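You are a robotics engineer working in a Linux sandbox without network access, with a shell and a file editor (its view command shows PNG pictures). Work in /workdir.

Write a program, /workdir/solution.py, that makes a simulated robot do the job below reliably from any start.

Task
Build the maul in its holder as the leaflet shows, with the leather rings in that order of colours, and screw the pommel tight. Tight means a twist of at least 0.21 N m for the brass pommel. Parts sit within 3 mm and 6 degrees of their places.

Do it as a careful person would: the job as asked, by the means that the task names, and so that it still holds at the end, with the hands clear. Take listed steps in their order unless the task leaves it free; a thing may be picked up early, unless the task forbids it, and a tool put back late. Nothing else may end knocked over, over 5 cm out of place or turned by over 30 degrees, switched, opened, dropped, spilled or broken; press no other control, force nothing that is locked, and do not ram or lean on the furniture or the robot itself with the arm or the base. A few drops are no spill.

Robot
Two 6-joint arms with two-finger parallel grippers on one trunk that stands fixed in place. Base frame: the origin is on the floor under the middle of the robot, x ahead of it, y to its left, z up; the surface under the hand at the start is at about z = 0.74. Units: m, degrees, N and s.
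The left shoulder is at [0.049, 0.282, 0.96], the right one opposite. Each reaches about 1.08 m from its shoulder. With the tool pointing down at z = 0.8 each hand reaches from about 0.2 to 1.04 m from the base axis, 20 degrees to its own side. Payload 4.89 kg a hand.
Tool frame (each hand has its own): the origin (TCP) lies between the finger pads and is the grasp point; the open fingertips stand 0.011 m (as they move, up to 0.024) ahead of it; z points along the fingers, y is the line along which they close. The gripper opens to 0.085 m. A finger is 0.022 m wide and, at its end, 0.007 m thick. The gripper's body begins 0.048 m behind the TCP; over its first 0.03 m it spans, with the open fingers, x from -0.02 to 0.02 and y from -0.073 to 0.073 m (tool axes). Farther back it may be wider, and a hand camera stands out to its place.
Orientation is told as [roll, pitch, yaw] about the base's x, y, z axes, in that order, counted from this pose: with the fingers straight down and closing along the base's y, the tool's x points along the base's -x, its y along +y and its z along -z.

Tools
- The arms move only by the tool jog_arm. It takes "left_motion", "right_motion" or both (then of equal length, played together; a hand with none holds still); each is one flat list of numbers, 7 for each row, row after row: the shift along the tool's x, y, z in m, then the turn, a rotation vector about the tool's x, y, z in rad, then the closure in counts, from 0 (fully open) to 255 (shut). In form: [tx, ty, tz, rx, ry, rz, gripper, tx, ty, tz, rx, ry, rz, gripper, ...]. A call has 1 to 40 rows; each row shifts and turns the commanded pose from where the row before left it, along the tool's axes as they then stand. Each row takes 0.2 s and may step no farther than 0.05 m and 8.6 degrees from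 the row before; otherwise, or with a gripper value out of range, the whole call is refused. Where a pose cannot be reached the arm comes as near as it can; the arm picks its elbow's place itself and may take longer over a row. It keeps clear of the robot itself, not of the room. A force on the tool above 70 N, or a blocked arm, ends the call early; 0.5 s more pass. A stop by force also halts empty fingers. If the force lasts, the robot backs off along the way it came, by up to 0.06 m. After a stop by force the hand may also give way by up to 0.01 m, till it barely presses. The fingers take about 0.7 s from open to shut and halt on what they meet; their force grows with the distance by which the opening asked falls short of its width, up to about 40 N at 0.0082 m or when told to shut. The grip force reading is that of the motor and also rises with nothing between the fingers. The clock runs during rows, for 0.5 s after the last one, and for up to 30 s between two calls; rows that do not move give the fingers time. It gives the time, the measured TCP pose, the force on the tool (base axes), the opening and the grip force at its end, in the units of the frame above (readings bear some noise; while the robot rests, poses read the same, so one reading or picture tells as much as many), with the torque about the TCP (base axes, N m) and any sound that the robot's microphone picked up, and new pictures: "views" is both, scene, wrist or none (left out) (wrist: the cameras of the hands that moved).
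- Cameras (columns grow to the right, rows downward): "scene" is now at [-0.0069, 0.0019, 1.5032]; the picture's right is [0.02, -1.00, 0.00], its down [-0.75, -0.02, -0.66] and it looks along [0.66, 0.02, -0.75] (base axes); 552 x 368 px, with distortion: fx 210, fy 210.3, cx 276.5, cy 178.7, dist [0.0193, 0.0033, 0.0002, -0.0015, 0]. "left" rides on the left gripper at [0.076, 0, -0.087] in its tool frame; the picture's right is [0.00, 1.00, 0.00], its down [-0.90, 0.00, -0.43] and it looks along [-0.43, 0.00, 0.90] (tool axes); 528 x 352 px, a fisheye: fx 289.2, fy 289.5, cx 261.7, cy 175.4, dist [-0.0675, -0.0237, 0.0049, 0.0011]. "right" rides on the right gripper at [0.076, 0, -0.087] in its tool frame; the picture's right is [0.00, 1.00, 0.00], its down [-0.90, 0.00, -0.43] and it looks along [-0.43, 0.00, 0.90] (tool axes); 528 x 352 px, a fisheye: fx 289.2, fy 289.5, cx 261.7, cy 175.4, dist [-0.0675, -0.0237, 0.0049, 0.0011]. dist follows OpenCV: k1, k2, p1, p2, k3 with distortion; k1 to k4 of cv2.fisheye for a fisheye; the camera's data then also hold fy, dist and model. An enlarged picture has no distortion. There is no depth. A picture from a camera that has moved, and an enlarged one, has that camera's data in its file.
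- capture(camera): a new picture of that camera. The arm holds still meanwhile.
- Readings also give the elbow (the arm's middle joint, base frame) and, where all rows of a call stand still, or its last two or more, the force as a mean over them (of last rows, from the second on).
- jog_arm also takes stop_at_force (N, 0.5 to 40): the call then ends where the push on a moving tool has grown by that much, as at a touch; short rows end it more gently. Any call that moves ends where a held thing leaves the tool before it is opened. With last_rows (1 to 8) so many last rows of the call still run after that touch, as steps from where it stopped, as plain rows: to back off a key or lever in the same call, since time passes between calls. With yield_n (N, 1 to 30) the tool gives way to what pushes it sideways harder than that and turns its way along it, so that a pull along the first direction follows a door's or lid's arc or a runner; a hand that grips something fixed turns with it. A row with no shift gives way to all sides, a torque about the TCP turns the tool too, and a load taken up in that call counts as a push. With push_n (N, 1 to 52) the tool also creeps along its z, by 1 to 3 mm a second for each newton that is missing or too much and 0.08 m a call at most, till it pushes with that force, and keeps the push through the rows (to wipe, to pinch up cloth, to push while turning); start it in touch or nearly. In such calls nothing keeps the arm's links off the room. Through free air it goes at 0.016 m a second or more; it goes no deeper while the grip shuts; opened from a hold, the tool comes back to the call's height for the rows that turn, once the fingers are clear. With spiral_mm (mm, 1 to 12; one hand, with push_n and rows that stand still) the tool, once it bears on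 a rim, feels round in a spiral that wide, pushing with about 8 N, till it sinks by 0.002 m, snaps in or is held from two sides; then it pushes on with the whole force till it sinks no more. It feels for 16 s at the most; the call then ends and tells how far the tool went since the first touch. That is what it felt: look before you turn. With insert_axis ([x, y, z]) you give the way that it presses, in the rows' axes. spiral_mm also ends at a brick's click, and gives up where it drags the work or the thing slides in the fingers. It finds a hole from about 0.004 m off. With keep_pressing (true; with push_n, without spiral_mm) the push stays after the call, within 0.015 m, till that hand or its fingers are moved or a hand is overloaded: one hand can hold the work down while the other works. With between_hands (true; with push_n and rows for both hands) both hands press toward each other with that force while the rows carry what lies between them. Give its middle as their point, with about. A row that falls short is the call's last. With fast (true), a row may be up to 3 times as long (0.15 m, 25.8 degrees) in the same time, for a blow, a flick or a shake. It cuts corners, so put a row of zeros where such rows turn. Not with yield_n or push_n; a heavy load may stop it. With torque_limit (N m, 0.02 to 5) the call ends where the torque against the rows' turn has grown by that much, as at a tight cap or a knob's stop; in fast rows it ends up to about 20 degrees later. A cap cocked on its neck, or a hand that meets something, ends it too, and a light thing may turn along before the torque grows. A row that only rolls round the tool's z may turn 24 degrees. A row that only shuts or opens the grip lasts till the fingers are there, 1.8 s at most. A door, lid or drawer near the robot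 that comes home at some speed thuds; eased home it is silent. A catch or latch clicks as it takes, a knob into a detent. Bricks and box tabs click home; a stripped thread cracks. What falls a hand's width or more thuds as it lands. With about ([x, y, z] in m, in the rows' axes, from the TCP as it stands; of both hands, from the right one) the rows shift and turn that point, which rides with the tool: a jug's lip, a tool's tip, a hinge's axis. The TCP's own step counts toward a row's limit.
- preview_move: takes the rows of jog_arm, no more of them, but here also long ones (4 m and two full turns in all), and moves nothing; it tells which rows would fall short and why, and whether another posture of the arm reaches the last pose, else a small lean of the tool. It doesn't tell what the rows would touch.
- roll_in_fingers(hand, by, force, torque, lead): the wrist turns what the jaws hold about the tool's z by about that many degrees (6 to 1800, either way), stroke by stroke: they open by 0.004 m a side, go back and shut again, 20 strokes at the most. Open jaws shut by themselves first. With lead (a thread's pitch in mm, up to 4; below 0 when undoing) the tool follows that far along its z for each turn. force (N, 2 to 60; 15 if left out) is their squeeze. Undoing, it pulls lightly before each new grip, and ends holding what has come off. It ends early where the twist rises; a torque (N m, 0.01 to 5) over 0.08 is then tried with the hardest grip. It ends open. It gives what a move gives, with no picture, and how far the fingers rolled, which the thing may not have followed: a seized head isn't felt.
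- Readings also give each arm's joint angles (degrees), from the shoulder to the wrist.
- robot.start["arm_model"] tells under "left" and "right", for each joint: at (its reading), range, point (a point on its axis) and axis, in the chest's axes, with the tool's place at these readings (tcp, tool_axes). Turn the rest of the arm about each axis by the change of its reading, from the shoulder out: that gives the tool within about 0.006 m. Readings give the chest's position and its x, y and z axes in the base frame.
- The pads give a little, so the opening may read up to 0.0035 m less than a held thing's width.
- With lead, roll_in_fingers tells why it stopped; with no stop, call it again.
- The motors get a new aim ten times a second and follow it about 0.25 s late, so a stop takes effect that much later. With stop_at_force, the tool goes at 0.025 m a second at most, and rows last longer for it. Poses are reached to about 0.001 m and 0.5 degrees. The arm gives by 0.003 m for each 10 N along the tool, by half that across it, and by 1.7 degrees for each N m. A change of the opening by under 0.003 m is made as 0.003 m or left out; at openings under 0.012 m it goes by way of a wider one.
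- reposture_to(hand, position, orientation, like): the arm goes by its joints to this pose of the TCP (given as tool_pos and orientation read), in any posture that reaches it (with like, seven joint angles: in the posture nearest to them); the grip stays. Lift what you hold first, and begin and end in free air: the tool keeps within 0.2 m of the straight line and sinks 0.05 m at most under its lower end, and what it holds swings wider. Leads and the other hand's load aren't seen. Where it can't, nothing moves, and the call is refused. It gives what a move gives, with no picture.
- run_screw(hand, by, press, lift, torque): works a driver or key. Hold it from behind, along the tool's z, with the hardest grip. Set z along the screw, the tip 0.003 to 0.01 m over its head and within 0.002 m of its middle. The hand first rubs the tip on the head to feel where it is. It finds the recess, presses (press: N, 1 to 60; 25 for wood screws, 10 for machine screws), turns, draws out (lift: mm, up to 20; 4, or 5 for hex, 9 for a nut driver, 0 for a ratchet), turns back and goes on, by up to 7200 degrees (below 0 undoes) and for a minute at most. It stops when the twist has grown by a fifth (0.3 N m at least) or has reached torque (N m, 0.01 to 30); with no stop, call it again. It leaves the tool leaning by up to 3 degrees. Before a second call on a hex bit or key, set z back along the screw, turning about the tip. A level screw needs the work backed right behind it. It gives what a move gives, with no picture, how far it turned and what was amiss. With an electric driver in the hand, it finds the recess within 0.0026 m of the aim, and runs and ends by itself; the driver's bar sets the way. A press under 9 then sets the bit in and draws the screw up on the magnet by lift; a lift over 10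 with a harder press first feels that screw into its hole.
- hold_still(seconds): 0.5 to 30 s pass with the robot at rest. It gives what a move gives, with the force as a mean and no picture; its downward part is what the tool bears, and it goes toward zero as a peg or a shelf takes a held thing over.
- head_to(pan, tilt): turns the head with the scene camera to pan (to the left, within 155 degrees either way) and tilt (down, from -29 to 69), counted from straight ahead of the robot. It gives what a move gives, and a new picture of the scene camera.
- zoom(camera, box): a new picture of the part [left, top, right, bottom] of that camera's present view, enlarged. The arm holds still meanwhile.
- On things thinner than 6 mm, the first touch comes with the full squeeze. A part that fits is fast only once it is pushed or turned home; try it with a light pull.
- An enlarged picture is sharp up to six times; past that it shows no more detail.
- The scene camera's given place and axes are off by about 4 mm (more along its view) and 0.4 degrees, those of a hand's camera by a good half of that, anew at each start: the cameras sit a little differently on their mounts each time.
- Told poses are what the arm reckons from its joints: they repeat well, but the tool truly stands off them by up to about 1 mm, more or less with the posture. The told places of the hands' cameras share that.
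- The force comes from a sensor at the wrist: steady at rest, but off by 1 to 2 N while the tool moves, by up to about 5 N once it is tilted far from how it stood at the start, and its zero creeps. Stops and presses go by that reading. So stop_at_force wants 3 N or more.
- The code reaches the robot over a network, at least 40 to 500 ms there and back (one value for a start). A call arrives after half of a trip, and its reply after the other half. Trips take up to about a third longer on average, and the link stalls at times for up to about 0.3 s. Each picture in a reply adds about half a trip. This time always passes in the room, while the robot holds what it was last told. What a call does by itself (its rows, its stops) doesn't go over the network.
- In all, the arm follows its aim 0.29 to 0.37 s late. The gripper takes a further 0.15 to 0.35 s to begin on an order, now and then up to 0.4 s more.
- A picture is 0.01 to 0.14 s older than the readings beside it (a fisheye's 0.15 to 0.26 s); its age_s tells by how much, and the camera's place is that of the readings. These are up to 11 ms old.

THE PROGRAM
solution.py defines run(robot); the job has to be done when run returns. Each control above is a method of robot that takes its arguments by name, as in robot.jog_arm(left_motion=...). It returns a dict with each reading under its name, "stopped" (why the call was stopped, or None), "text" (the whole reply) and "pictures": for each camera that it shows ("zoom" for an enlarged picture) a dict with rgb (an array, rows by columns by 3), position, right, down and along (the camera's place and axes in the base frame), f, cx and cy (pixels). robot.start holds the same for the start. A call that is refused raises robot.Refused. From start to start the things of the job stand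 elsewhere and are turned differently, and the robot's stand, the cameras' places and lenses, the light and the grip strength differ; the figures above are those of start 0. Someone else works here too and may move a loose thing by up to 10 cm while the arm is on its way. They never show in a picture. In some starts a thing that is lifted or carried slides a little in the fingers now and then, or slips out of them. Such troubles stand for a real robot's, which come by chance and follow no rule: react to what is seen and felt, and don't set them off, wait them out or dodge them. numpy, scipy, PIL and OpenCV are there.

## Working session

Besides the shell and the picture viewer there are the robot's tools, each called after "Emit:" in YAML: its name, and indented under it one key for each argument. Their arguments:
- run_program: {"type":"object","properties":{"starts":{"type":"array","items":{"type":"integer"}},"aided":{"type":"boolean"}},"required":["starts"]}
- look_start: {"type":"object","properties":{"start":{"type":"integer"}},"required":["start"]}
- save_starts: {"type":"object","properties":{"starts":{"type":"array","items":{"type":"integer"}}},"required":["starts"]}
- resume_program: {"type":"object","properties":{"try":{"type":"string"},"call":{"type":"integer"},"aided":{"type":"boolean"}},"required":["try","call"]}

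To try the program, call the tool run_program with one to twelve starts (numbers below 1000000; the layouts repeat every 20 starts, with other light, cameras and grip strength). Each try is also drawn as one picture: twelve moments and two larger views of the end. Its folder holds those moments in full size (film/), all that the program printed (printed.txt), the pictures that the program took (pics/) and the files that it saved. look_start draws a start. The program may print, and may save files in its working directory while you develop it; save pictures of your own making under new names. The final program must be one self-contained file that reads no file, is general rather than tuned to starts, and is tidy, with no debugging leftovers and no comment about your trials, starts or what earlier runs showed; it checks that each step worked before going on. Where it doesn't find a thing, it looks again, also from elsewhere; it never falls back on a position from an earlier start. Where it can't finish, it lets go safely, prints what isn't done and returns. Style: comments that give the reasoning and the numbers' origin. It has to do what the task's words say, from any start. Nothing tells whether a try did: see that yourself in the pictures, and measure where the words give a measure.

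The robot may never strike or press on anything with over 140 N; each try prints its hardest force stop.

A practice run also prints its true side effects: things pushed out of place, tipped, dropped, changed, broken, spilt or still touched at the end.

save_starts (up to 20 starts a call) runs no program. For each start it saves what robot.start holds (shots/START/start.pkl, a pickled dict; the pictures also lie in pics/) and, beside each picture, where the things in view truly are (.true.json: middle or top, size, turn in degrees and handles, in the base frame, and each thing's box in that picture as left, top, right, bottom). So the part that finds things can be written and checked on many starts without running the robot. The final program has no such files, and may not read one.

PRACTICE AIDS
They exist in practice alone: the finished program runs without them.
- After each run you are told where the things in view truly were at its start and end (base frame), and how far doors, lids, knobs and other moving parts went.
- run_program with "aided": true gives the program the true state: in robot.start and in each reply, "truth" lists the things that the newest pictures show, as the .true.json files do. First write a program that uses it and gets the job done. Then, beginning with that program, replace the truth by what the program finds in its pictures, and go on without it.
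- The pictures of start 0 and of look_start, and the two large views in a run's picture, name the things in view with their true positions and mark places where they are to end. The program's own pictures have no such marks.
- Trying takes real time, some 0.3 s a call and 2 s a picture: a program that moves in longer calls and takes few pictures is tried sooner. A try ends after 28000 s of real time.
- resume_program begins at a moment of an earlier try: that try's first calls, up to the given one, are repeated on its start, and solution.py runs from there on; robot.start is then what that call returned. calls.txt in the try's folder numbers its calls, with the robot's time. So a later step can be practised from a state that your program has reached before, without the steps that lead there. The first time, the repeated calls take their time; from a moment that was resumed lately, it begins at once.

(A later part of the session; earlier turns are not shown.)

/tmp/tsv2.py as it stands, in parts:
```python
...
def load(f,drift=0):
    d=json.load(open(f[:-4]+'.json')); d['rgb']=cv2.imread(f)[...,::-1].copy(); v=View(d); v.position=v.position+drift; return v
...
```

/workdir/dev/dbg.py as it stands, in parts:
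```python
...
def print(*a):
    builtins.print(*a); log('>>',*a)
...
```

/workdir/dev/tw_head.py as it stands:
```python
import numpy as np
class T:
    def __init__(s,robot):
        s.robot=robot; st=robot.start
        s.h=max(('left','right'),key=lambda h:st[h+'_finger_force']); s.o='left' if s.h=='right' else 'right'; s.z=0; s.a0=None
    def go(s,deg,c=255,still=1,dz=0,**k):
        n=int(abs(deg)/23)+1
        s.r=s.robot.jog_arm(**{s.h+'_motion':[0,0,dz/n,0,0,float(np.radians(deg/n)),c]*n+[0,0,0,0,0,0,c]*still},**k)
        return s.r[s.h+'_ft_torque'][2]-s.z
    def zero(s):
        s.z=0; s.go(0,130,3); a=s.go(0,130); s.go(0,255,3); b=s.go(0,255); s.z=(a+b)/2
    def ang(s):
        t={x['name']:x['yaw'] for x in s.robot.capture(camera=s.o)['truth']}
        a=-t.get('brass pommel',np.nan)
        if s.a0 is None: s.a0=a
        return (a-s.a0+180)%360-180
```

```bash
cd /workdir && sed -n 1240,1570p solution.py
```

```text
            # Where there was no room for a tilted grip, this only takes the part to a place that has it.
            poses = self.bench.free_poses(arm, arm.pose[4] + righting(arm.carried, *arm.pose[3:]))
            self.set_down(arm, next((pose for pose in poses[:20] if self.bench.route(
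                arm, raised(pose, LIFT), None, arm.opening)), self.taken_from))
        raise Trouble(f"the {NAME[kind]} could not be stood up")

    # -- The rod
    def find_foot(self, arm, view, lowest, swings=(0,)):
        """Note how the held rod hangs, from where its foot is seen; tells whether it was, at `lowest` or higher.

        It may have slid down between the pads, and may have swung about them by any of `swings` (degrees).
        """
        rod, closing, fits = arm.carried, arm.axes[:, 1], []
        grip = rod.place + rod.axes[:, 2] * ((arm.position - rod.place) @ rod.axes[:, 2])
        for swung in (turn(closing, swing) for swing in swings):
            fits.append(locate(view, FOOT, grip + swung @ (rod.place - grip), swung @ rod.axes,
                               [(closing, 0.006), (Z, 0.04), (np.cross(closing, Z), 0.012)], [(Z, 6)], arm.fingers()))
        fits = [fit for fit in fits if arm.holds() and fit.support > 0.55 and fit.place[2] > lowest]
        if fits:
            foot = max(fits, key=lambda fit: fit.support)
            lean = np.cross(foot.axes[:, 2], unit(grip - foot.place))      # the shaft runs from the foot to the grip
            arm.note_load(Part("rod", foot.place, turn(lean, np.degrees(1)) @ foot.axes))
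        return bool(fits)

    def set_rod(self, arm):
        holder, stood = self.bench.holder, arm.carried.place - Z * LIFT
        if not self.find_foot(arm, arm.look(stood + lathe((0.06, 0), (0.06, LIFT + FOOT_HEIGHT))), stood[2] + LIFT / 2):
            raise Trouble("the rod was not seen to rise with the hand")
        # A hexagon fits every 60 degrees: take the turn that is nearest to the hand's usual one.
        twist = yaw_of((holder.axes @ arm.carried.axes.T)[:, 0]) + arm.pose[3]
        yaw = station_yaw(arm) + (twist - station_yaw(arm) + 30) % 60 - 30
        above = holder.place + Z * (SOCKET_DEPTH + 0.008)
        self.travel(arm, arm.pose_for(above + Z * 0.015, yaw))
        self.over_seat = True
        for _ in range(8):
            view = arm.look(holder.place + lathe((SOCKET_WIDTH + 0.012, 0), (SOCKET_WIDTH, 0.04)))
            if not self.find_foot(arm, view, above[2] - 0.004):        # a hexagon that lies lower may be the socket
                # The rod may have slid until its foot trailed: lift it clear, and look farther round.
                arm.follow([raised(arm.pose, LIFT + 0.01)])
                wide = arm.look(arm.carried.place + lathe((0.2, -LIFT), (0.2, FOOT_HEIGHT)))
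                if not self.find_foot(arm, wide, above[2], range(-24, 25, 6)):
                    raise Trouble("the rod's foot is not to be seen under the hand")
                self.taken_from = arm.pose_for(stood, self.taken_from[3])
                arm.follow([arm.pose_for(above + Z * 0.015, yaw)])
                continue
            rod = arm.carried
            socket = locate(view, Shape(SHAPE["holder"].body), holder.place, holder.axes,
                            [(X, 0.004), (Y, 0.004)], hidden=rod.solids(0.002) + arm.fingers())
            if socket.support < 0.55:
                raise Trouble("the socket is not to be seen round the rod's foot")
            # The socket's 0.4 mm a side lets the foot turn by 2 degrees, and takes up a lean of one.
            miss = (yaw_of((holder.axes @ rod.axes.T)[:, 0]) + 30) % 60 - 30
            if span(rod.place, socket.place) > 0.003 or abs(miss) > 0.6 or np.hypot(*rod.axes[:2, 2]) > np.radians(1):
                arm.follow([arm.pose_for(socket.place * [1, 1, 0] + above * Z, arm.pose[3] + miss)])
                continue
            floor = arm.position + socket.place - rod.place
            arm.feel([(floor + Z * (SOCKET_DEPTH + 0.003), 0.01), (floor - Z * 0.003, 0.0012)], 4.0)
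            if arm.position[2] - floor[2] < SOCKET_DEPTH / 2:
                return self.let_go(arm)
            arm.follow([raised(arm.pose, 0.01)])
        raise Trouble("the rod's foot would not go into the socket")

    def right_rod(self):
        """Bring home a rod that has slipped into the socket and stands cocked; tells whether it is now at its seat.

        Each hand closes loosely round the shaft low down, where it is near the middle however it leans.
        """
        place = self.bench.holder.place
        self.park_both()
        view = self.head_view(place + circle(PLATE_SIDE, 0))
        if likeness(view.colour(place + top_face("rod")), "rod") < 0.6:        # a foot on its side looks darker
            return False
        for arm in self.arms:
            self.watch(arm)
            if self.sees_tip(arm):        # no lean that this hand could right; it would only topple a rod on the rim
                continue
            yaw = station_yaw(arm)
            before = np.array([*(place + Z * 0.06 - heading(yaw) * 0.08), yaw, QUARTER])
            self.travel(arm, before, 0.085)
            if not arm.feel([(place + Z * 0.06, 0.003)]):
                arm.jog([], ROD_WIDTH + 0.002)
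            arm.follow([before], 0.085)
            self.watch(arm)
        return self.is_on_rod(self.arms[0])

    # -- Parts on the rod
    def find_tip(self, view, bare, hidden):
        """The rod's tip, with so much of the rod bare, near where it belongs.

        Against a grey ground, glints and the thread's crests show more strongly than its outline, so
        it is fitted in many small patches, and the fit that bears out most of its edges is taken.
        """
        across, sight = view.across(self.tip), unit(self.tip - view.position)
        # Its height is known to 1 mm and its place to 4 mm, which counts for more the steeper the view.
        upward = np.cross(across, sight) * sight[2] * 0.0045
        return max((locate(view, rod_end(bare), self.tip + across * aside + upward * share, np.eye(3),
                           [(across, 0.002), (Z, 0.0006), (np.cross(across, Z), 0.001)], hidden=hidden)
                    for aside in np.linspace(-0.006, 0.006, 5) for share in (0, -0.5, 0.5, -1, 1)),
                   key=lambda fit: fit.support)

    def sees_tip(self, arm):
        view = arm.look(self.tip + lathe((0.026, -0.03), (0.026, 0.005)))
        return self.find_tip(view, 0.025, self.fingers()).support > 0.5

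    def compare(self, arm):
        """Where the rod's tip is, counted from the middle of the load's underside.

        Each hand's camera tells the offset across its line of sight; the other hand's also
        tells the height, and whether the load has tipped between the pads.
        """
        kind, other, fingers = arm.load.kind, self.other(arm), self.fingers()
        bare = min(0.025, self.tip[2] - self.bench.seat(self.step)[2] - 0.002)
        directions, offsets, heights = [], [], []
        for camera in (other, arm):
            part = arm.carried
            view = camera.look(np.vstack([*part.solids(0.008), self.tip + circle(0.02, -bare - 0.003)]))
            across = view.across(self.tip)
            depth = np.cross(across, Z)
            reach = 0.01 if camera is other else 0.005
            held = locate(view, SHAPE[kind], part.place, part.axes, [(across, reach), (Z, reach), (depth, 0.002)],
                          [(depth, 12)] if camera is other else (), fingers)
            part = Part(kind, held.place - depth * ((held.place - part.place) @ depth), held.axes)
            end = self.find_tip(view, bare, fingers + part.solids())
            if not arm.holds() or held.support < 0.45 or end.support < 0.45:
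                raise Trouble(f"the {NAME[kind]} and the rod's tip were not both seen by the {camera.name} camera")
            arm.note_load(part)
            directions.append(across[:2])
            offsets.append((end.place - held.place) @ across)
            heights.append(end.place[2] - held.place[2])
        return np.array([*np.linalg.solve(directions, offsets), heights[0]])

    def line_up(self, arm):
        """Hold the load upright over the rod; gives the hand's place at which the two would meet."""
        for _ in range(4):
            offset = self.compare(arm)
            upright = arm.pose_for(arm.carried.place + offset + Z * ABOVE_TIP, station_yaw(arm))
            if np.hypot(*offset[:2]) < 0.005 and abs(upright[4] - arm.pose[4]) < 2.0:
                return arm.position + offset
            arm.follow([upright])
        raise Trouble(f"the {NAME[arm.load.kind]} could not be lined up with the rod")

    def thread(self, arm):
        """Lead the load down the rod as far as the hand can go; tells whether it was felt to meet its seat."""
        kind = arm.load.kind
        self.travel(arm, arm.pose_for(self.tip + Z * ABOVE_TIP, station_yaw(arm)))
        self.over_seat = True
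        self.watch(self.other(arm))
        depth = POMMEL_DROP if kind == "pommel" else self.tip[2] - self.bench.seat(self.step)[2]
        for _ in range(4):
            meet = self.line_up(arm)
            deepest = min(depth + 0.003, arm.free_length())
            legs = [(meet + Z * 0.012, 0.02), (meet + Z * 0.003, 0.02), (meet - Z * 0.005, 0.0012),
                    (meet - Z * max(0.005, deepest - 0.006), 0.04), (meet - Z * deepest, 0.0012)]
            stopped = arm.feel(legs)
            if stopped and arm.holds() and 0.006 < meet[2] - arm.position[2] < deepest - 0.008:     # it only rubbed
                stopped = arm.feel([(np.array([*arm.position[:2], meet[2] - deepest]), 0.003)], 12.0)
            if not arm.holds():
                raise Trouble(f"the {NAME[kind]} slipped from the fingers")
            sunk = meet[2] - arm.position[2]
            if sunk > min(0.55 * depth, 0.006):
                return bool(stopped) and abs(sunk - depth) < 0.0025
            arm.follow([raised(arm.pose, sunk + ABOVE_TIP)])
        raise Trouble(f"the {NAME[kind]} would not go on the rod")

    def find_on_rod(self, arm, step, reach):
        """How far above its seat the hand's camera finds the part of a step; None if it does not find it."""
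        kind, place = ORDER[step], self.bench.seat(step) + Z * (reach - 0.004)
        shape, least, hidden = SHAPE[kind], 0.5, self.fingers()
        if kind == "rod":
            # An empty socket passes for the foot's top, and any crest of the thread for the tip: both must be seen.
            if not self.sees_tip(arm):
                return None
            shape, least = Shape(hexagon(FOOT_FLATS, FOOT_HEIGHT)), 0.8       # a foot on the rim gives up to 0.6
        if kind != "pommel":
            hidden.append(place + lathe((0.013, shape.body[:, 2].max()), (0.013, self.tip[2] - place[2])))
        view = arm.look(place + np.vstack([shape.body * [1.4, 1.4, 1] + Z * z for z in (-reach, reach)]))
        across = view.across(place)
        fit = locate(view, shape, place, self.bench.holder.axes,
                     [(across, 0.004), (Z, reach), (np.cross(across, Z), 0.001)], hidden=hidden)
        return fit.place[2] - place[2] + reach - 0.004 if fit.support > least else None

    def is_on_rod(self, first, reach=0.004):
        """Whether the part of this step is seen at its seat, by one hand or else by the other."""
        for arm in (first, self.other(first)):
            self.watch(arm)
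            if self.find_on_rod(arm, self.step, reach) is not None:
                return True
        return False

    # -- The pommel
    def pommel_gap(self, arm):
        """The gap between the pommel and its seat, as the watching hand sees it; good to about 2 mm."""
        gap = self.find_on_rod(arm, self.step, 0.009)
        if gap is None:
            raise Trouble("the pommel is not to be seen on the rod")
        return gap

    def retake_pommel(self, arm):
        """Grip the pommel again where it stands on the rod."""
        self.watch(self.other(arm))
        pommel = Part("pommel", self.bench.seat(self.step) + Z * self.pommel_gap(self.other(arm)), np.eye(3))
        pose = grip_pose(pommel, station_yaw(arm), 0.0)
        self.travel(arm, raised(pose, LIFT), spread("pommel"))
        if arm.feel([(pose[:3], 0.004)]):
            raise Trouble("the fingers met something beside the pommel")
        arm.jog([], grip_width("pommel") - 0.006)
        arm.note_load(pommel)
        self.taken_from = None

    def run_down(self, arm):
        """Screw the pommel down to the top ring, in strokes over the wrist's whole range and with a light grip."""
        width, watcher = grip_width("pommel"), self.other(arm)
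        gap = self.pommel_gap(watcher)
        if gap > self.tip[2] - self.bench.seat(self.step)[2] - POMMEL_DROP / 3:
            raise Trouble("the pommel has not dropped onto the thread")
        self.taken_from = None        # from now on, lifting the pommel would lift the whole maul
        for _ in range(3):
            left = (gap + 0.002) / (PITCH / 1000) * 360
            while left > 0:
                if arm.wrist > WRIST_END - 60:
                    arm.roll(-WRIST_END - arm.wrist, opening=width + 0.008)
                    arm.jog([], width - 0.006)
                stroke = min(left, WRIST_END - arm.wrist)
                left = 0 if arm.roll(stroke, PITCH, torque_limit=0.1) else left - stroke
            gap, before = self.pommel_gap(watcher), gap
            if gap < 0.003:           # the twist, and not the picture, tells whether the last of it is closed
                return
            if gap > before - 0.0005:
                break
        raise Trouble("the pommel did not follow the thread")

    def tighten(self, arm):
        """Turn on bit by bit with the hardest grip; gives the twist that the pommel was twice felt to bear.

        A single reading can be a third higher than the twist that stays, so the aim is nearly twice
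        what is asked. A weak grip slips before that, but each flat that passes its pads adds a little,
        so it makes one more stroke of half a turn after the one in which the twist was reached.
        """
        felt = [0.0, 0.0]
        for _ in range(4):
            reached = felt[-2] > TIGHT + 0.03
            arm.roll(-90 - arm.wrist, opening=grip_width("pommel") + 0.008)
            idle = arm.twist
            arm.jog([], 0.0)
            idle = (idle + arm.twist) / 2
            for _ in range(60):
                if arm.holds() and felt[-2] < 1.9 * TIGHT:
                    arm.roll(3.0)
                    felt = sorted([*felt, arm.twist - idle])
            if reached or felt[-2] > 1.5 * TIGHT:
                return felt[-2]
        raise Trouble("the pommel did not come tight")

    # -- All steps
    def add(self, kind, attempt):
        """Fit the part of this step. On a new attempt it may turn out to be on the rod already."""
        arm = self.arms[attempt % 2]          # by turns, as one hand may see better or grip harder
        on_rod = self.over_seat and self.is_on_rod(self.other(arm), 0.009 if kind == "pommel" else 0.004)
        if on_rod and kind != "pommel":
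            return
        if on_rod:
            self.retake_pommel(arm)
        else:
            if attempt:
                if kind == "rod" and self.right_rod():
                    return
                self.survey()
            self.over_seat = False
            arm = self.fetch(kind)
        felt_home = False
        if kind == "rod":
            self.set_rod(arm)
        elif kind == "pommel":
            if not on_rod:
                self.thread(arm)
            self.run_down(arm)
            print(f"The pommel took a twist of {self.tighten(arm):.2f} N m.")
            self.let_go(arm)
        else:
            felt_home = self.thread(arm)
            self.let_go(arm, [self.post(arm)])
        if not felt_home and not self.is_on_rod(self.other(arm)):
            raise Trouble(f"the {NAME[kind]} is not at its seat")

    def clear_hands(self):
        """After a trouble: put back what is still held, or let go of it where it has to stay."""
        for arm in self.arms:
            if arm.holds() and self.taken_from is not None:
                if self.bench.built and span(arm.position, self.tip) < 0.05:       # off the rod first, feeling its way
                    rise = self.tip[2] + ABOVE_TIP - arm.carried.place[2]
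                    if rise > 0.005 and arm.feel([(arm.position + Z * rise, 0.004)], 4.0):
                        self.let_go(arm)
                        continue
                self.set_down(arm, self.taken_from)
            elif arm.load:
                self.let_go(arm)

    def build(self):
        for arm in self.arms:
            self.park(arm)
            arm.calibrate()
        self.find_holder()
        self.survey()
        for kind in ORDER:
            self.tried, self.over_seat = [], False
            for attempt in range(8):
                try:
                    self.clear_hands()
                    self.add(kind, attempt)
                    break
                except SETBACKS as trouble:
                    print(f"Step {self.step + 1}, {NAME[kind]}: {trouble}.")
            else:
                raise Trouble(f"the {NAME[kind]} could not be fitted")
            self.bench.built.append(Part(kind, self.bench.seat(self.step), np.eye(3)))


def run(robot):
    job = Job(robot)
    try:
        job.build()
        print("The maul is built and its pommel is tight.")
    except SETBACKS as trouble:
        print(f"Not finished: {trouble}. Still to do: {', '.join(NAME[kind] for kind in ORDER[job.step:])}.")
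    try:
        job.clear_hands()
        job.park_both()
    except SETBACKS as trouble:
        print(f"The hands could not be taken clear: {trouble}.")
```

```bash
cd /workdir && ls runs | tail -22; d=$(ls -d runs/058*65*); echo $d; ls $d; tail -12 $d/calls.txt | cut -c1-220; cat $d/printed.txt; ls $d/pics | head -30; cat mk.sh; ls src
```

```text
055_start7
056_start50
056_start51
056_start52
056_start53
056_start54
056_start55
056_start56
056_start57
056_start58
056_start59
057_start57
058_start60
058_start61
058_start62
058_start63
058_start64
058_start65
058_start66
058_start67
058_start68
058_start69
runs/058_start65
calls.txt
film
film.png
pics
printed.txt
solution.py
315 774.9 s jog_arm
316 776.2 s jog_arm
317 777.5 s jog_arm
318 778.8 s jog_arm
319 780.1 s jog_arm
320 781.4 s jog_arm
321 782.7 s jog_arm
322 784.0 s jog_arm
323 786.3 s jog_arm
324 786.5 s zoom
325 789.6 s jog_arm
326 793.4 s jog_arm
The pommel took a twist of 0.27 N m.
The maul is built and its pommel is tight.
000_left.json
000_left.png
000_right.json
000_right.png
000_scene.json
000_scene.png
003_zoom.json
003_zoom.png
006_zoom.json
006_zoom.png
010_zoom.json
010_zoom.png
012_zoom.json
012_zoom.png
013_scene.json
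013_scene.png
014_zoom.json
014_zoom.png
015_zoom.json
015_zoom.png
018_zoom.json
018_zoom.png
020_zoom.json
020_zoom.png
022_zoom.json
022_zoom.png
023_zoom.json
023_zoom.png
026_zoom.json
026_zoom.png
#!/bin/sh
cd /workdir; cat src/[a-z]_*.py "$@" > solution.py; python3 -c "import ast;ast.parse(open('/workdir/solution.py').read())"
a_head.py
b_shapes.py
c_vision.py
d_arm.py
e_survey.py
f_plan.py
g_job.py
```

```bash
cd /workdir && ls shots | head -50; ls shots/0 shots/0/pics; python3 -c "
import json,glob
for s in (0,1,7):
    f=sorted(glob.glob(f'shots/{s}/pics/*scene*.true.json'))[0]
    d=json.load(open(f))
    print(s)
    for t in (d if isinstance(d,list) else d.get('things',d)): print('  ',json.dumps(t)[:260])
"
```

```text
0
1
10
11
12
13
14
15
16
17
18
19
2
3
4
5
6
7
8
9
shots/0:
pics
start.pkl

shots/0/pics:
000_left.json
000_left.png
000_left.true.json
000_right.json
000_right.png
000_right.true.json
000_scene.json
000_scene.png
000_scene.true.json
0
   {"name": "core rod", "centre": [0.671, 0.141, 0.84], "size": [0.042, 0.036, 0.199], "yaw": -3.0, "tilt": 0, "foot_top_z": [0.74, 0.939], "box": [243, 145, 253, 180]}
   {"name": "maul head", "centre": [0.557, 0.194, 0.771], "size": [0.054, 0.054, 0.062], "yaw": -12.0, "tilt": 0, "foot_top_z": [0.74, 0.802], "box": [226, 184, 240, 200]}
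   {"name": "brass ferrule", "centre": [0.684, -0.113, 0.746], "size": [0.039, 0.039, 0.012], "yaw": 171.0, "tilt": 0, "foot_top_z": [0.74, 0.752], "box": [297, 171, 305, 179]}
   {"name": "leather ring", "centre": [0.607, -0.087, 0.745], "size": [0.031, 0.031, 0.011], "yaw": -33.0, "tilt": 0, "foot_top_z": [0.74, 0.751], "box": [293, 184, 300, 191]}
   {"name": "leather ring", "centre": [0.525, -0.035, 0.745], "size": [0.034, 0.034, 0.011], "yaw": -28.0, "tilt": 0, "foot_top_z": [0.74, 0.751], "box": [282, 198, 289, 206]}
   {"name": "leather ring", "centre": [0.587, -0.174, 0.745], "size": [0.034, 0.034, 0.011], "yaw": -97.0, "tilt": 0, "foot_top_z": [0.74, 0.751], "box": [312, 188, 320, 195]}
   {"name": "leather ring", "centre": [0.64, 0.242, 0.745], "size": [0.036, 0.036, 0.011], "yaw": 89.0, "tilt": 0, "foot_top_z": [0.74, 0.751], "box": [223, 178, 231, 185]}
   {"name": "leather ring", "centre": [0.75, -0.012, 0.745], "size": [0.037, 0.037, 0.011], "yaw": -103.0, "tilt": 0, "foot_top_z": [0.74, 0.751], "box": [276, 163, 284, 169]}
   {"name": "leather ring", "centre": [0.465, 0.081, 0.745], "size": [0.036, 0.036, 0.011], "yaw": -145.0, "tilt": 0, "foot_top_z": [0.74, 0.751], "box": [253, 209, 262, 218]}
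   {"name": "leather ring", "centre": [0.739, -0.236, 0.745], "size": [0.034, 0.034, 0.011], "yaw": -126.0, "tilt": 0, "foot_top_z": [0.74, 0.751], "box": [322, 164, 329, 171]}
   {"name": "leather ring", "centre": [0.659, -0.257, 0.745], "size": [0.034, 0.034, 0.011], "yaw": 123.0, "tilt": 0, "foot_top_z": [0.74, 0.751], "box": [328, 176, 335, 183]}
   {"name": "leather ring", "centre": [0.488, 0.218, 0.745], "size": [0.031, 0.031, 0.011], "yaw": 24.0, "tilt": 0, "foot_top_z": [0.74, 0.751], "box": [222, 205, 230, 212]}
   {"name": "brass pommel", "centre": [0.648, -0.189, 0.752], "size": [0.032, 0.032, 0.024], "yaw": 16.0, "tilt": 0, "foot_top_z": [0.74, 0.764], "box": [314, 177, 322, 184]}
   {"name": "pony jaw", "centre": [0.558, -0.389, 0.831], "size": [0.028, 0.044, 0.168], "yaw": -90.0, "tilt": 0, "foot_top_z": [0.747, 0.915], "box": [364, 167, 380, 199]}
   {"name": "silver concho", "centre": [0.705, 0.332, 0.762], "size": [0.023, 0.023, 0.011], "yaw": 90.0, "tilt": 0, "foot_top_z": [0.757, 0.768], "box": [207, 167, 213, 171]}
   {"name": "pony jaw", "centre": [0.48, -0.389, 0.831], "size": [0.028, 0.044, 0.168], "yaw": -90.0, "tilt": 0, "foot_top_z": [0.747, 0.915], "box": [369, 182, 387, 215]}
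1
   {"name": "core rod", "centre": [0.414, 0.009, 0.84], "size": [0.042, 0.036, 0.199], "yaw": 80.0, "tilt": 0, "foot_top_z": [0.74, 0.939], "box": [279, 180, 289, 216]}
   {"name": "maul head", "centre": [0.743, 0.034, 0.771], "size": [0.054, 0.054, 0.062], "yaw": -123.0, "tilt": 0, "foot_top_z": [0.74, 0.802], "box": [276, 138, 289, 155]}
   {"name": "brass ferrule", "centre": [0.532, 0.152, 0.746], "size": [0.039, 0.039, 0.012], "yaw": 37.0, "tilt": 0, "foot_top_z": [0.74, 0.752], "box": [247, 180, 256, 188]}
   {"name": "leather ring", "centre": [0.686, -0.124, 0.745], "size": [0.031, 0.031, 0.011], "yaw": -115.0, "tilt": 0, "foot_top_z": [0.74, 0.751], "box": [312, 158, 319, 164]}
   {"name": "leather ring", "centre": [0.56, -0.093, 0.745], "size": [0.034, 0.034, 0.011], "yaw": 101.0, "tilt": 0, "foot_top_z": [0.74, 0.751], "box": [305, 179, 313, 187]}
   {"name": "leather ring", "centre": [0.574, 0.275, 0.745], "size": [0.034, 0.034, 0.011], "yaw": -178.0, "tilt": 0, "foot_top_z": [0.74, 0.751], "box": [221, 171, 229, 179]}
   {"name": "leather ring", "centre": [0.715, 0.359, 0.745], "size": [0.036, 0.036, 0.011], "yaw": -32.0, "tilt": 0, "foot_top_z": [0.74, 0.751], "box": [210, 147, 218, 155]}
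   {"name": "leather ring", "centre": [0.564, 0.01, 0.745], "size": [0.037, 0.037, 0.011], "yaw": 112.0, "tilt": 0, "foot_top_z": [0.74, 0.751], "box": [281, 176, 289, 184]}
   {"name": "leather ring", "centre": [0.433, 0.197, 0.745], "size": [0.036, 0.036, 0.011], "yaw": 143.0, "tilt": 0, "foot_top_z": [0.74, 0.751], "box": [232, 199, 242, 208]}
   {"name": "leather ring", "centre": [0.491, -0.096, 0.745], "size": [0.034, 0.034, 0.011], "yaw": -158.0, "tilt": 0, "foot_top_z": [0.74, 0.751], "box": [306, 192, 315, 200]}
   {"name": "leather ring", "centre": [0.66, 0.288, 0.745], "size": [0.034, 0.034, 0.011], "yaw": 100.0, "tilt": 0, "foot_top_z": [0.74, 0.751], "box": [223, 157, 231, 163]}
   {"name": "leather ring", "centre": [0.766, 0.29, 0.745], "size": [0.031, 0.031, 0.011], "yaw": -102.0, "tilt": 0, "foot_top_z": [0.74, 0.751], "box": [227, 142, 234, 147]}
   {"name": "brass pommel", "centre": [0.625, -0.016, 0.752], "size": [0.032, 0.032, 0.024], "yaw": 1.0, "tilt": 0, "foot_top_z": [0.74, 0.764], "box": [289, 165, 296, 173]}
   {"name": "pony jaw", "centre": [0.558, -0.289, 0.831], "size": [0.028, 0.044, 0.168], "yaw": -90.0, "tilt": 0, "foot_top_z": [0.747, 0.915], "box": [356, 154, 370, 188]}
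   {"name": "pony jaw", "centre": [0.48, -0.289, 0.831], "size": [0.028, 0.044, 0.168], "yaw": -90.0, "tilt": 0, "foot_top_z": [0.747, 0.915], "box": [359, 170, 374, 205]}
   {"name": "silver concho", "centre": [0.705, 0.432, 0.762], "size": [0.023, 0.023, 0.011], "yaw": 90.0, "tilt": 0, "foot_top_z": [0.757, 0.768], "box": [195, 147, 201, 152]}
7
   {"name": "core rod", "centre": [0.685, -0.199, 0.84], "size": [0.042, 0.036, 0.199], "yaw": 62.0, "tilt": 0, "foot_top_z": [0.74, 0.939], "box": [254, 146, 263, 183]}
   {"name": "maul head", "centre": [0.678, 0.096, 0.771], "size": [0.054, 0.054, 0.062], "yaw": -78.0, "tilt": 0, "foot_top_z": [0.74, 0.802], "box": [184, 184, 201, 203]}
   {"name": "brass ferrule", "centre": [0.753, -0.098, 0.746], "size": [0.039, 0.039, 0.012], "yaw": 3.0, "tilt": 0, "foot_top_z": [0.74, 0.752], "box": [230, 171, 239, 179]}
   {"name": "leather ring", "centre": [0.489, -0.312, 0.745], "size": [0.031, 0.031, 0.011], "yaw": 61.0, "tilt": 0, "foot_top_z": [0.74, 0.751], "box": [294, 200, 301, 207]}
   {"name": "leather ring", "centre": [0.765, 0.055, 0.745], "size": [0.034, 0.034, 0.011], "yaw": 89.0, "tilt": 0, "foot_top_z": [0.74, 0.751], "box": [197, 178, 206, 184]}
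   {"name": "leather ring", "centre": [0.424, -0.135, 0.745], "size": [0.034, 0.034, 0.011], "yaw": -69.0, "tilt": 0, "foot_top_z": [0.74, 0.751], "box": [259, 225, 268, 234]}
   {"name": "leather ring", "centre": [0.571, 0.029, 0.745], "size": [0.036, 0.036, 0.011], "yaw": 178.0, "tilt": 0, "foot_top_z": [0.74, 0.751], "box": [210, 208, 218, 217]}
   {"name": "leather ring", "centre": [0.563, -0.366, 0.745], "size": [0.037, 0.037, 0.011], "yaw": -159.0, "tilt": 0, "foot_top_z": [0.74, 0.751], "box": [297, 184, 306, 192]}
   {"name": "leather ring", "centre": [0.579, -0.174, 0.745], "size": [0.036, 0.036, 0.011], "yaw": -97.0, "tilt": 0, "foot_top_z": [0.74, 0.751], "box": [256, 193, 264, 201]}
   {"name": "leather ring", "centre": [0.531, -0.106, 0.745], "size": [0.034, 0.034, 0.011], "yaw": 69.0, "tilt": 0, "foot_top_z": [0.74, 0.751], "box": [244, 206, 252, 214]}
   {"name": "leather ring", "centre": [0.741, -0.265, 0.745], "size": [0.034, 0.034, 0.011], "yaw": 144.0, "tilt": 0, "foot_top_z": [0.74, 0.751], "box": [264, 164, 272, 171]}
   {"name": "leather ring", "centre": [0.59, 0.103, 0.745], "size": [0.031, 0.031, 0.011], "yaw": -149.0, "tilt": 0, "foot_top_z": [0.74, 0.751], "box": [191, 210, 199, 218]}
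   {"name": "brass pommel", "centre": [0.502, -0.181, 0.752], "size": [0.032, 0.032, 0.024], "yaw": 113.0, "tilt": 0, "foot_top_z": [0.74, 0.764], "box": [264, 205, 272, 214]}
   {"name": "pony jaw", "centre": [0.558, -0.489, 0.831], "size": [0.028, 0.044, 0.168], "yaw": -90.0, "tilt": 0, "foot_top_z": [0.747, 0.915], "box": [324, 151, 336, 182]}
   {"name": "pony jaw", "centre": [0.48, -0.489, 0.831], "size": [0.028, 0.044, 0.168], "yaw": -90.0, "tilt": 0, "foot_top_z": [0.747, 0.915], "box": [333, 163, 346, 195]}
   {"name": "silver concho", "centre": [0.705, 0.232, 0.762], "size": [0.023, 0.023, 0.011], "yaw": 90.0, "tilt": 0, "foot_top_z": [0.757, 0.768], "box": [156, 197, 163, 202]}
```

```bash
cd /workdir && python3 - <<'E'
import glob,json,cv2,numpy as np
ims=[]
for d in sorted(glob.glob('runs/058_start*'))+sorted(glob.glob('runs/056_start*')):
    best=None
    for j in sorted(glob.glob(d+'/pics/0[12]*_zoom.json')):
        c=json.load(open(j))
        if c['position'][2]>1.4:
            im=cv2.imread(j[:-5]+'.png')
            w=im.shape[1]/c['f']
            if best is None or w>best[0]: best=(w,j,im)
    print(d,best[1],best[2].shape,round(best[0],2))
    ims.append(best[2])
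h=max(i.shape[0] for i in ims); w=max(i.shape[1] for i in ims)
pad=[cv2.copyMakeBorder(i,0,h-i.shape[0],0,w-i.shape[1],0) for i in ims]
cv2.imwrite('pics/wide_058.png',np.vstack([np.hstack(pad[k:k+2]) for k in range(0,6,2)]))
E
```

```text
runs/058_start60 runs/058_start60/pics/022_zoom.json (372, 552, 3) 1.62
runs/058_start61 runs/058_start61/pics/022_zoom.json (372, 552, 3) 1.62
runs/058_start62 runs/058_start62/pics/020_zoom.json (372, 552, 3) 1.62
runs/058_start63 runs/058_start63/pics/020_zoom.json (372, 552, 3) 1.62
runs/058_start64 runs/058_start64/pics/024_zoom.json (372, 552, 3) 1.62
runs/058_start65 runs/058_start65/pics/020_zoom.json (372, 552, 3) 1.62
runs/058_start66 runs/058_start66/pics/020_zoom.json (372, 552, 3) 1.62
runs/058_start67 runs/058_start67/pics/021_zoom.json (372, 552, 3) 1.62
runs/058_start68 runs/058_start68/pics/022_zoom.json (372, 552, 3) 1.61
runs/058_start69 runs/058_start69/pics/024_zoom.json (372, 552, 3) 1.62
runs/056_start50 runs/056_start50/pics/022_zoom.json (372, 552, 3) 1.61
runs/056_start51 runs/056_start51/pics/020_zoom.json (372, 552, 3) 1.62
runs/056_start52 runs/056_start52/pics/022_zoom.json (372, 552, 3) 1.62
runs/056_start53 runs/056_start53/pics/023_zoom.json (372, 552, 3) 1.62
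runs/056_start54 runs/056_start54/pics/023_zoom.json (372, 552, 3) 1.62
runs/056_start55 runs/056_start55/pics/022_zoom.json (372, 552, 3) 1.62
runs/056_start56 runs/056_start56/pics/023_zoom.json (372, 552, 3) 1.62
runs/056_start57 runs/056_start57/pics/026_zoom.json (372, 552, 3) 1.62
runs/056_start58 runs/056_start58/pics/020_zoom.json (372, 552, 3) 1.62
runs/056_start59 runs/056_start59/pics/020_zoom.json (372, 552, 3) 1.62
```

View /workdir/pics/wide_058.png

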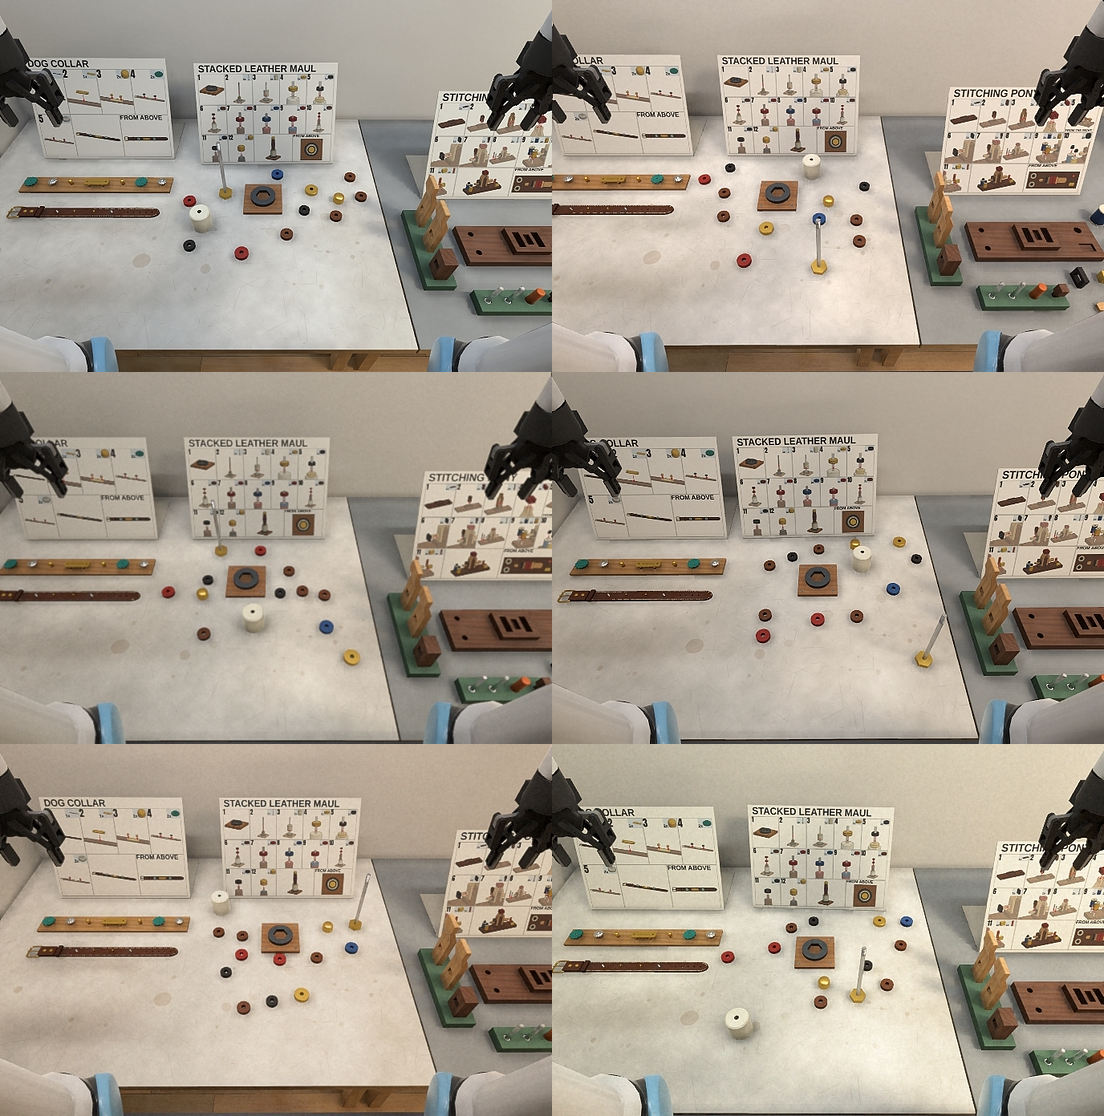

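```bash
cd /workdir && python3 - <<'E'
import glob,json,cv2,numpy as np
ims=[]
for d in sorted(glob.glob('runs/058_start*'))+sorted(glob.glob('runs/056_start*')):
    best=None
    for j in sorted(glob.glob(d+'/pics/0[12]*_zoom.json')):
        c=json.load(open(j))
        if c['position'][2]>1.4:
            im=cv2.imread(j[:-5]+'.png')
            w=im.shape[1]/c['f']
            if best is None or w>best[0]: best=(w,j,im)
    ims.append((d[-2:],best[2]))
t=cv2.cvtColor(ims[0][1][62:135,194:338],cv2.COLOR_BGR2GRAY)
out=[]
for n,im in ims:
    r=cv2.matchTemplate(cv2.GaussianBlur(cv2.cvtColor(im,cv2.COLOR_BGR2GRAY),(0,0),1.5),cv2.GaussianBlur(t,(0,0),1.5),cv2.TM_CCOEFF_NORMED)
    y,x=np.unravel_index(r.argmax(),r.shape)
    c=cv2.resize(im[y-2:y+104,x-4:x+150],None,fx=2.5,fy=2.5,interpolation=cv2.INTER_CUBIC)
    cv2.putText(c,n,(340,20),0,0.6,(0,0,255),2)
    out.append(c)
cv2.imwrite('pics/leaflets_20.png',np.vstack([np.hstack(out[k:k+4]) for k in range(0,20,4)]))
E
```

```text
(no output)
```

View /workdir/pics/leaflets_20.png

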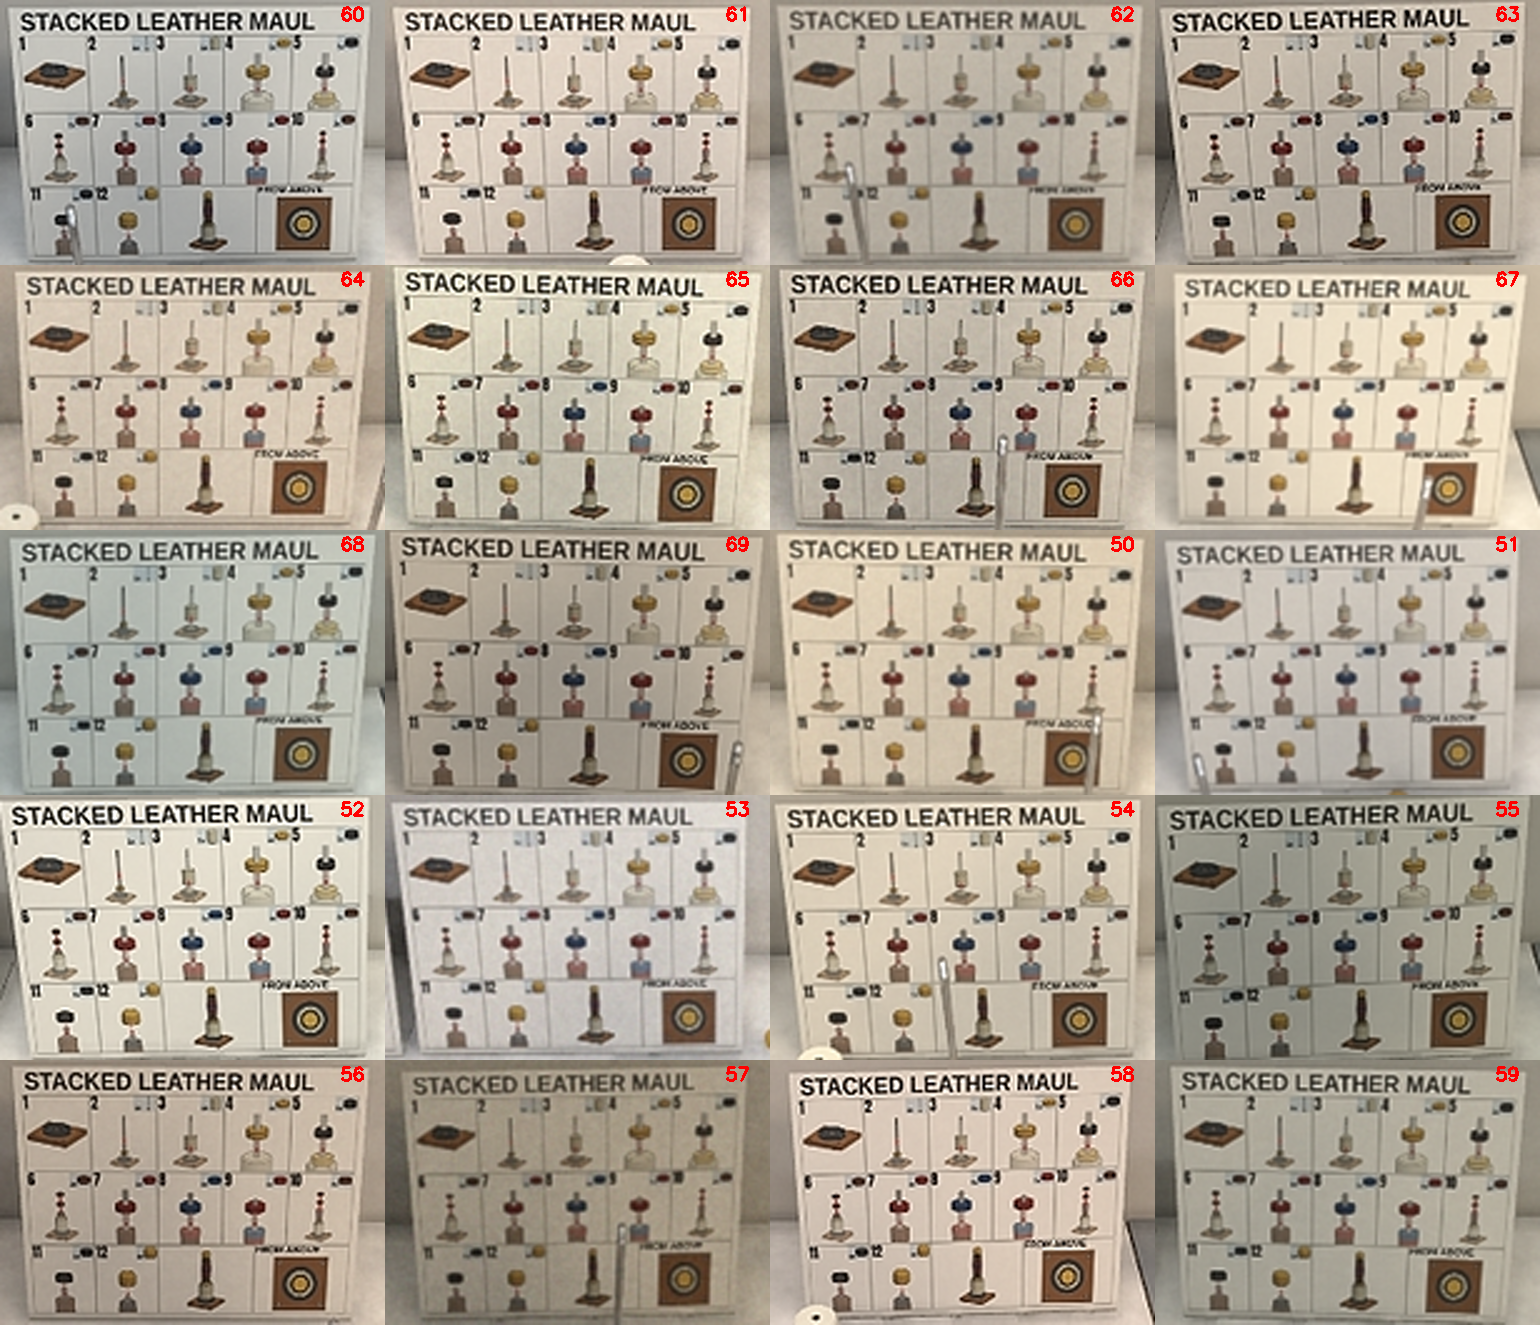

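```bash
cd /workdir && cat dev/tw_head.py > solution.py && cat >> solution.py <<'E'
def run(robot):
    t=T(robot)
    print('hand',t.h,'joints',robot.start[t.h+'_joint angles'])
    print('angle while still held',t.ang())
    t.go(0,130,3); robot.hold_still(seconds=20)
    print('angle 20 s after letting go',t.ang())
    t.go(-135,130,2)
    t.zero(); print('zero',round(t.z,3),'angle',t.ang(),'width',t.r[t.h+'_grip_width'],'force',t.r[t.h+'_finger_force'])
    for k in range(24):
        a=t.go(2.0); b=t.go(0,255,4)
        print('on ',2*(k+1),'twist',round(a,3),'a second later',round(b,3),'pommel',t.ang(),'width',t.r[t.h+'_grip_width'])
    t.zero(); print('zero',round(t.z,3),'angle',t.ang())
    for k in range(24):
        a=t.go(-2.0)
        print('off',2*(k+1),'twist',round(a,3),'pommel',t.ang(),'width',t.r[t.h+'_grip_width'])
E
cp solution.py dev/tw_065.py
```

```text
(no output)
```

Emit:
resume_program:
  try: "058_start65"
  call: 322
  aided: true

```text
start 65: the program ran to its end; ended at 948 s after 135 calls; force stops 0; side effects: maul pommel is still touched; picture: runs/059_start65/film.png
truly, at the start (base frame, m): core rod middle [0.457, -0.082, 0.84], turned -151.0 degrees; maul head middle [0.365, 0.201, 0.771], turned 30.0 degrees; brass ferrule middle [0.721, -0.164, 0.746], turned -128.0 degrees; leather ring middle [0.722, 0.037, 0.745], turned -18.0 degrees; leather ring middle [0.694, 0.103, 0.745], turned 121.0 degrees; leather ring middle [0.439, 0.012, 0.745], turned 11.0 degrees; leather ring middle [0.582, 0.273, 0.745], turned 13.0 degrees; leather ring middle [0.721, -0.247, 0.745], turned -119.0 degrees; leather ring middle [0.616, 0.146, 0.745], turned 160.0 degrees; leather ring middle [0.491, -0.161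, 0.745], turned -69.0 degrees; leather ring middle [0.626, -0.216, 0.745], turned 61.0 degrees; leather ring middle [0.554, -0.113, 0.745], turned -15.0 degrees; brass pommel middle [0.494, 0.004, 0.752], turned 11.0 degrees; pony jaw middle [0.508, -0.389, 0.831], turned -90.0 degrees; pony jaw middle [0.43, -0.389, 0.831], turned -90.0 degrees; silver concho middle [0.655, 0.332, 0.762], turned 90.0 degrees
truly, at the end (base frame, m): maul head middle [0.6, 0.03, 0.796], turned 74.0 degrees; brass ferrule middle [0.6, 0.03, 0.833], turned -57.0 degrees; leather ring middle [0.6, 0.03, 0.932], turned -37.0 degrees; leather ring middle [0.6, 0.03, 0.91], turned 48.0 degrees; leather ring middle [0.6, 0.03, 0.855], turned -3.0 degrees; leather ring middle [0.6, 0.03, 0.877], turned -5.0 degrees; leather ring middle [0.6, 0.03, 0.888], turned -36.0 degrees; leather ring middle [0.6, 0.03, 0.899], turned 151.0 degrees; leather ring middle [0.6, 0.03, 0.921], turned -100.0 degrees; leather ring middle [0.6, 0.03, 0.866], turned 148.0 degrees; leather ring middle [0.6, 0.03, 0.844], turned -24.0 degrees; brass pommel middle [0.6, 0.03, 0.95], turned -23.0 degrees; maul leaflet middle [0.873, 0.017, 0.873], turned -92.0 degrees; silver concho middle [0.655, 0.332, 0.762], turned 90.0 degrees; leather rosette middle [0.655, 0.394, 0.759], turned -90.0 degrees
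ter 0.185 pommel 2.0 width 0.0308
on  6 twist 0.265 a second later 0.205 pommel 2.0 width 0.0308
on  8 twist 0.275 a second later 0.205 pommel 2.0 width 0.0312
on  10 twist 0.235 a second later 0.205 pommel 3.0 width 0.0312
on  12 twist 0.235 a second later 0.195 pommel 3.0 width 0.0312
on  14 twist 0.235 a second later 0.195 pommel 3.0 width 0.0316
on  16 twist 0.215 a second later 0.195 pommel 3.0 width 0.0316
on  18 twist 0.195 a second later 0.185 pommel 3.0 width 0.0316
on  20 twist 0.195 a second later 0.185 pommel 3.0 width 0.0316
on  22 twist 0.125 a second later 0.105 pommel 3.0 width 0.0316
on  24 twist 0.115 a second later 0.105 pommel 3.0 width 0.0312
on  26 twist 0.105 a second later 0.095 pommel 3.0 width 0.0312
on  28 twist 0.075 a second later 0.075 pommel 3.0 width 0.0312
on  30 twist 0.035 a second later 0.025 pommel 3.0 width 0.0308
on  32 twist 0.055 a second later 0.055 pommel 3.0 width 0.0304
on  34 twist 0.255 a second later 0.215 pommel 4.0 width 0.0304
on  36 twist 0.335 a second later 0.205 pommel 4.0 width 0.0308
on  38 twist 0.335 a second later 0.215 pommel 5.0 width 0.0308
on  40 twist 0.295 a second later 0.205 pommel 5.0 width 0.0312
on  42 twist 0.255 a second later 0.205 pommel 6.0 width 0.0312
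on  44 twist 0.265 a second later 0.215 pommel 6.0 width 0.0312
on  46 twist 0.255 a second later 0.215 pommel 6.0 width 0.0316
on  48 twist 0.245 a second later 0.215 pommel 6.0 width 0.0316
zero 0.03 angle 6.0
off 2 twist -0.07 pommel 4.0 width 0.0316
off 4 twist -0.07 pommel 2.0 width 0.0316
off 6 twist -0.12 pommel 1.0 width 0.0316
off 8 twist -0.11 pommel 1.0 width 0.0312
off 10 twist -0.1 pommel 1.0 width 0.0312
off 12 twist -0.1 pommel 1.0 width 0.0312
off 14 twist -0.06 pommel 1.0 width 0.0308
off 16 twist -0.02 pommel 1.0 width 0.0308
off 18 twist -0.17 pommel 1.0 width 0.0304
off 20 twist -0.25 pommel 0.0 width 0.0304
off 22 twist -0.31 pommel -1.0 width 0.0308
off 24 twist -0.22 pommel -2.0 width 0.0308
off 26 twist -0.25 pommel -3.0 width 0.0312
off 28 twist -0.28 pommel -3.0 width 0.0312
off 30 twist -0.19 pommel -4.0 width 0.0312
off 32 twist -0.22 pommel -5.0 width 0.0312
off 34 twist -0.18 pommel -5.0 width 0.0316
off 36 twist -0.18 pommel -6.0 width 0.0316
off 38 twist -0.19 pommel -6.0 width 0.0316
off 40 twist -0.16 pommel -7.0 width 0.0316
off 42 twist -0.15 pommel -7.0 width 0.0316
off 44 twist -0.13 pommel -8.0 width 0.0316
off 46 twist -0.14 pommel -8.0 width 0.0316
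off 48 twist -0.11 pommel -8.0 width 0.0312
```

```bash
cd /workdir && ./mk.sh && cmp solution.py dev/final_058.py && echo restored; head -12 runs/059_start65/printed.txt; echo; for d in runs/*; do if grep -q "class T:" $d/solution.py 2>/dev/null || grep -q roll_in_fingers $d/solution.py 2>/dev/null; then echo "== $d $(wc -l < $d/solution.py) $(wc -l < $d/printed.txt) $(grep -c roll_in_fingers $d/solution.py)"; fi; done
```

```text
restored
hand right joints [28.7, 30.6, 0.0, 77.1, 107.7, 89.7, 89.6]
angle while still held 0.0
angle 20 s after letting go 0.0
zero -0.015 angle 0.0 width 0.0304 force 21.4
on  2 twist 0.295 a second later 0.195 pommel 1.0 width 0.0308
on  4 twist 0.285 a second later 0.185 pommel 2.0 width 0.0308
on  6 twist 0.265 a second later 0.205 pommel 2.0 width 0.0308
on  8 twist 0.275 a second later 0.205 pommel 2.0 width 0.0312
on  10 twist 0.235 a second later 0.205 pommel 3.0 width 0.0312
on  12 twist 0.235 a second later 0.195 pommel 3.0 width 0.0312
on  14 twist 0.235 a second later 0.195 pommel 3.0 width 0.0316
on  16 twist 0.215 a second later 0.195 pommel 3.0 width 0.0316

== runs/011_start0 518 12 1
== runs/013_start0 1199 29 1
== runs/013_start1 1199 29 1
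== runs/013_start2 1199 29 1
== runs/013_start3 1199 29 1
== runs/014_start0 1201 8 1
== runs/015_start1 1206 9 1
== runs/015_start3 1206 3 1
== runs/022_start15 26 34 1
== runs/037_start26 24 4 0
== runs/038_start26 21 3 0
== runs/040_start33 25 3 0
== runs/041_start33 25 4 1
== runs/059_start65 31 53 0
```

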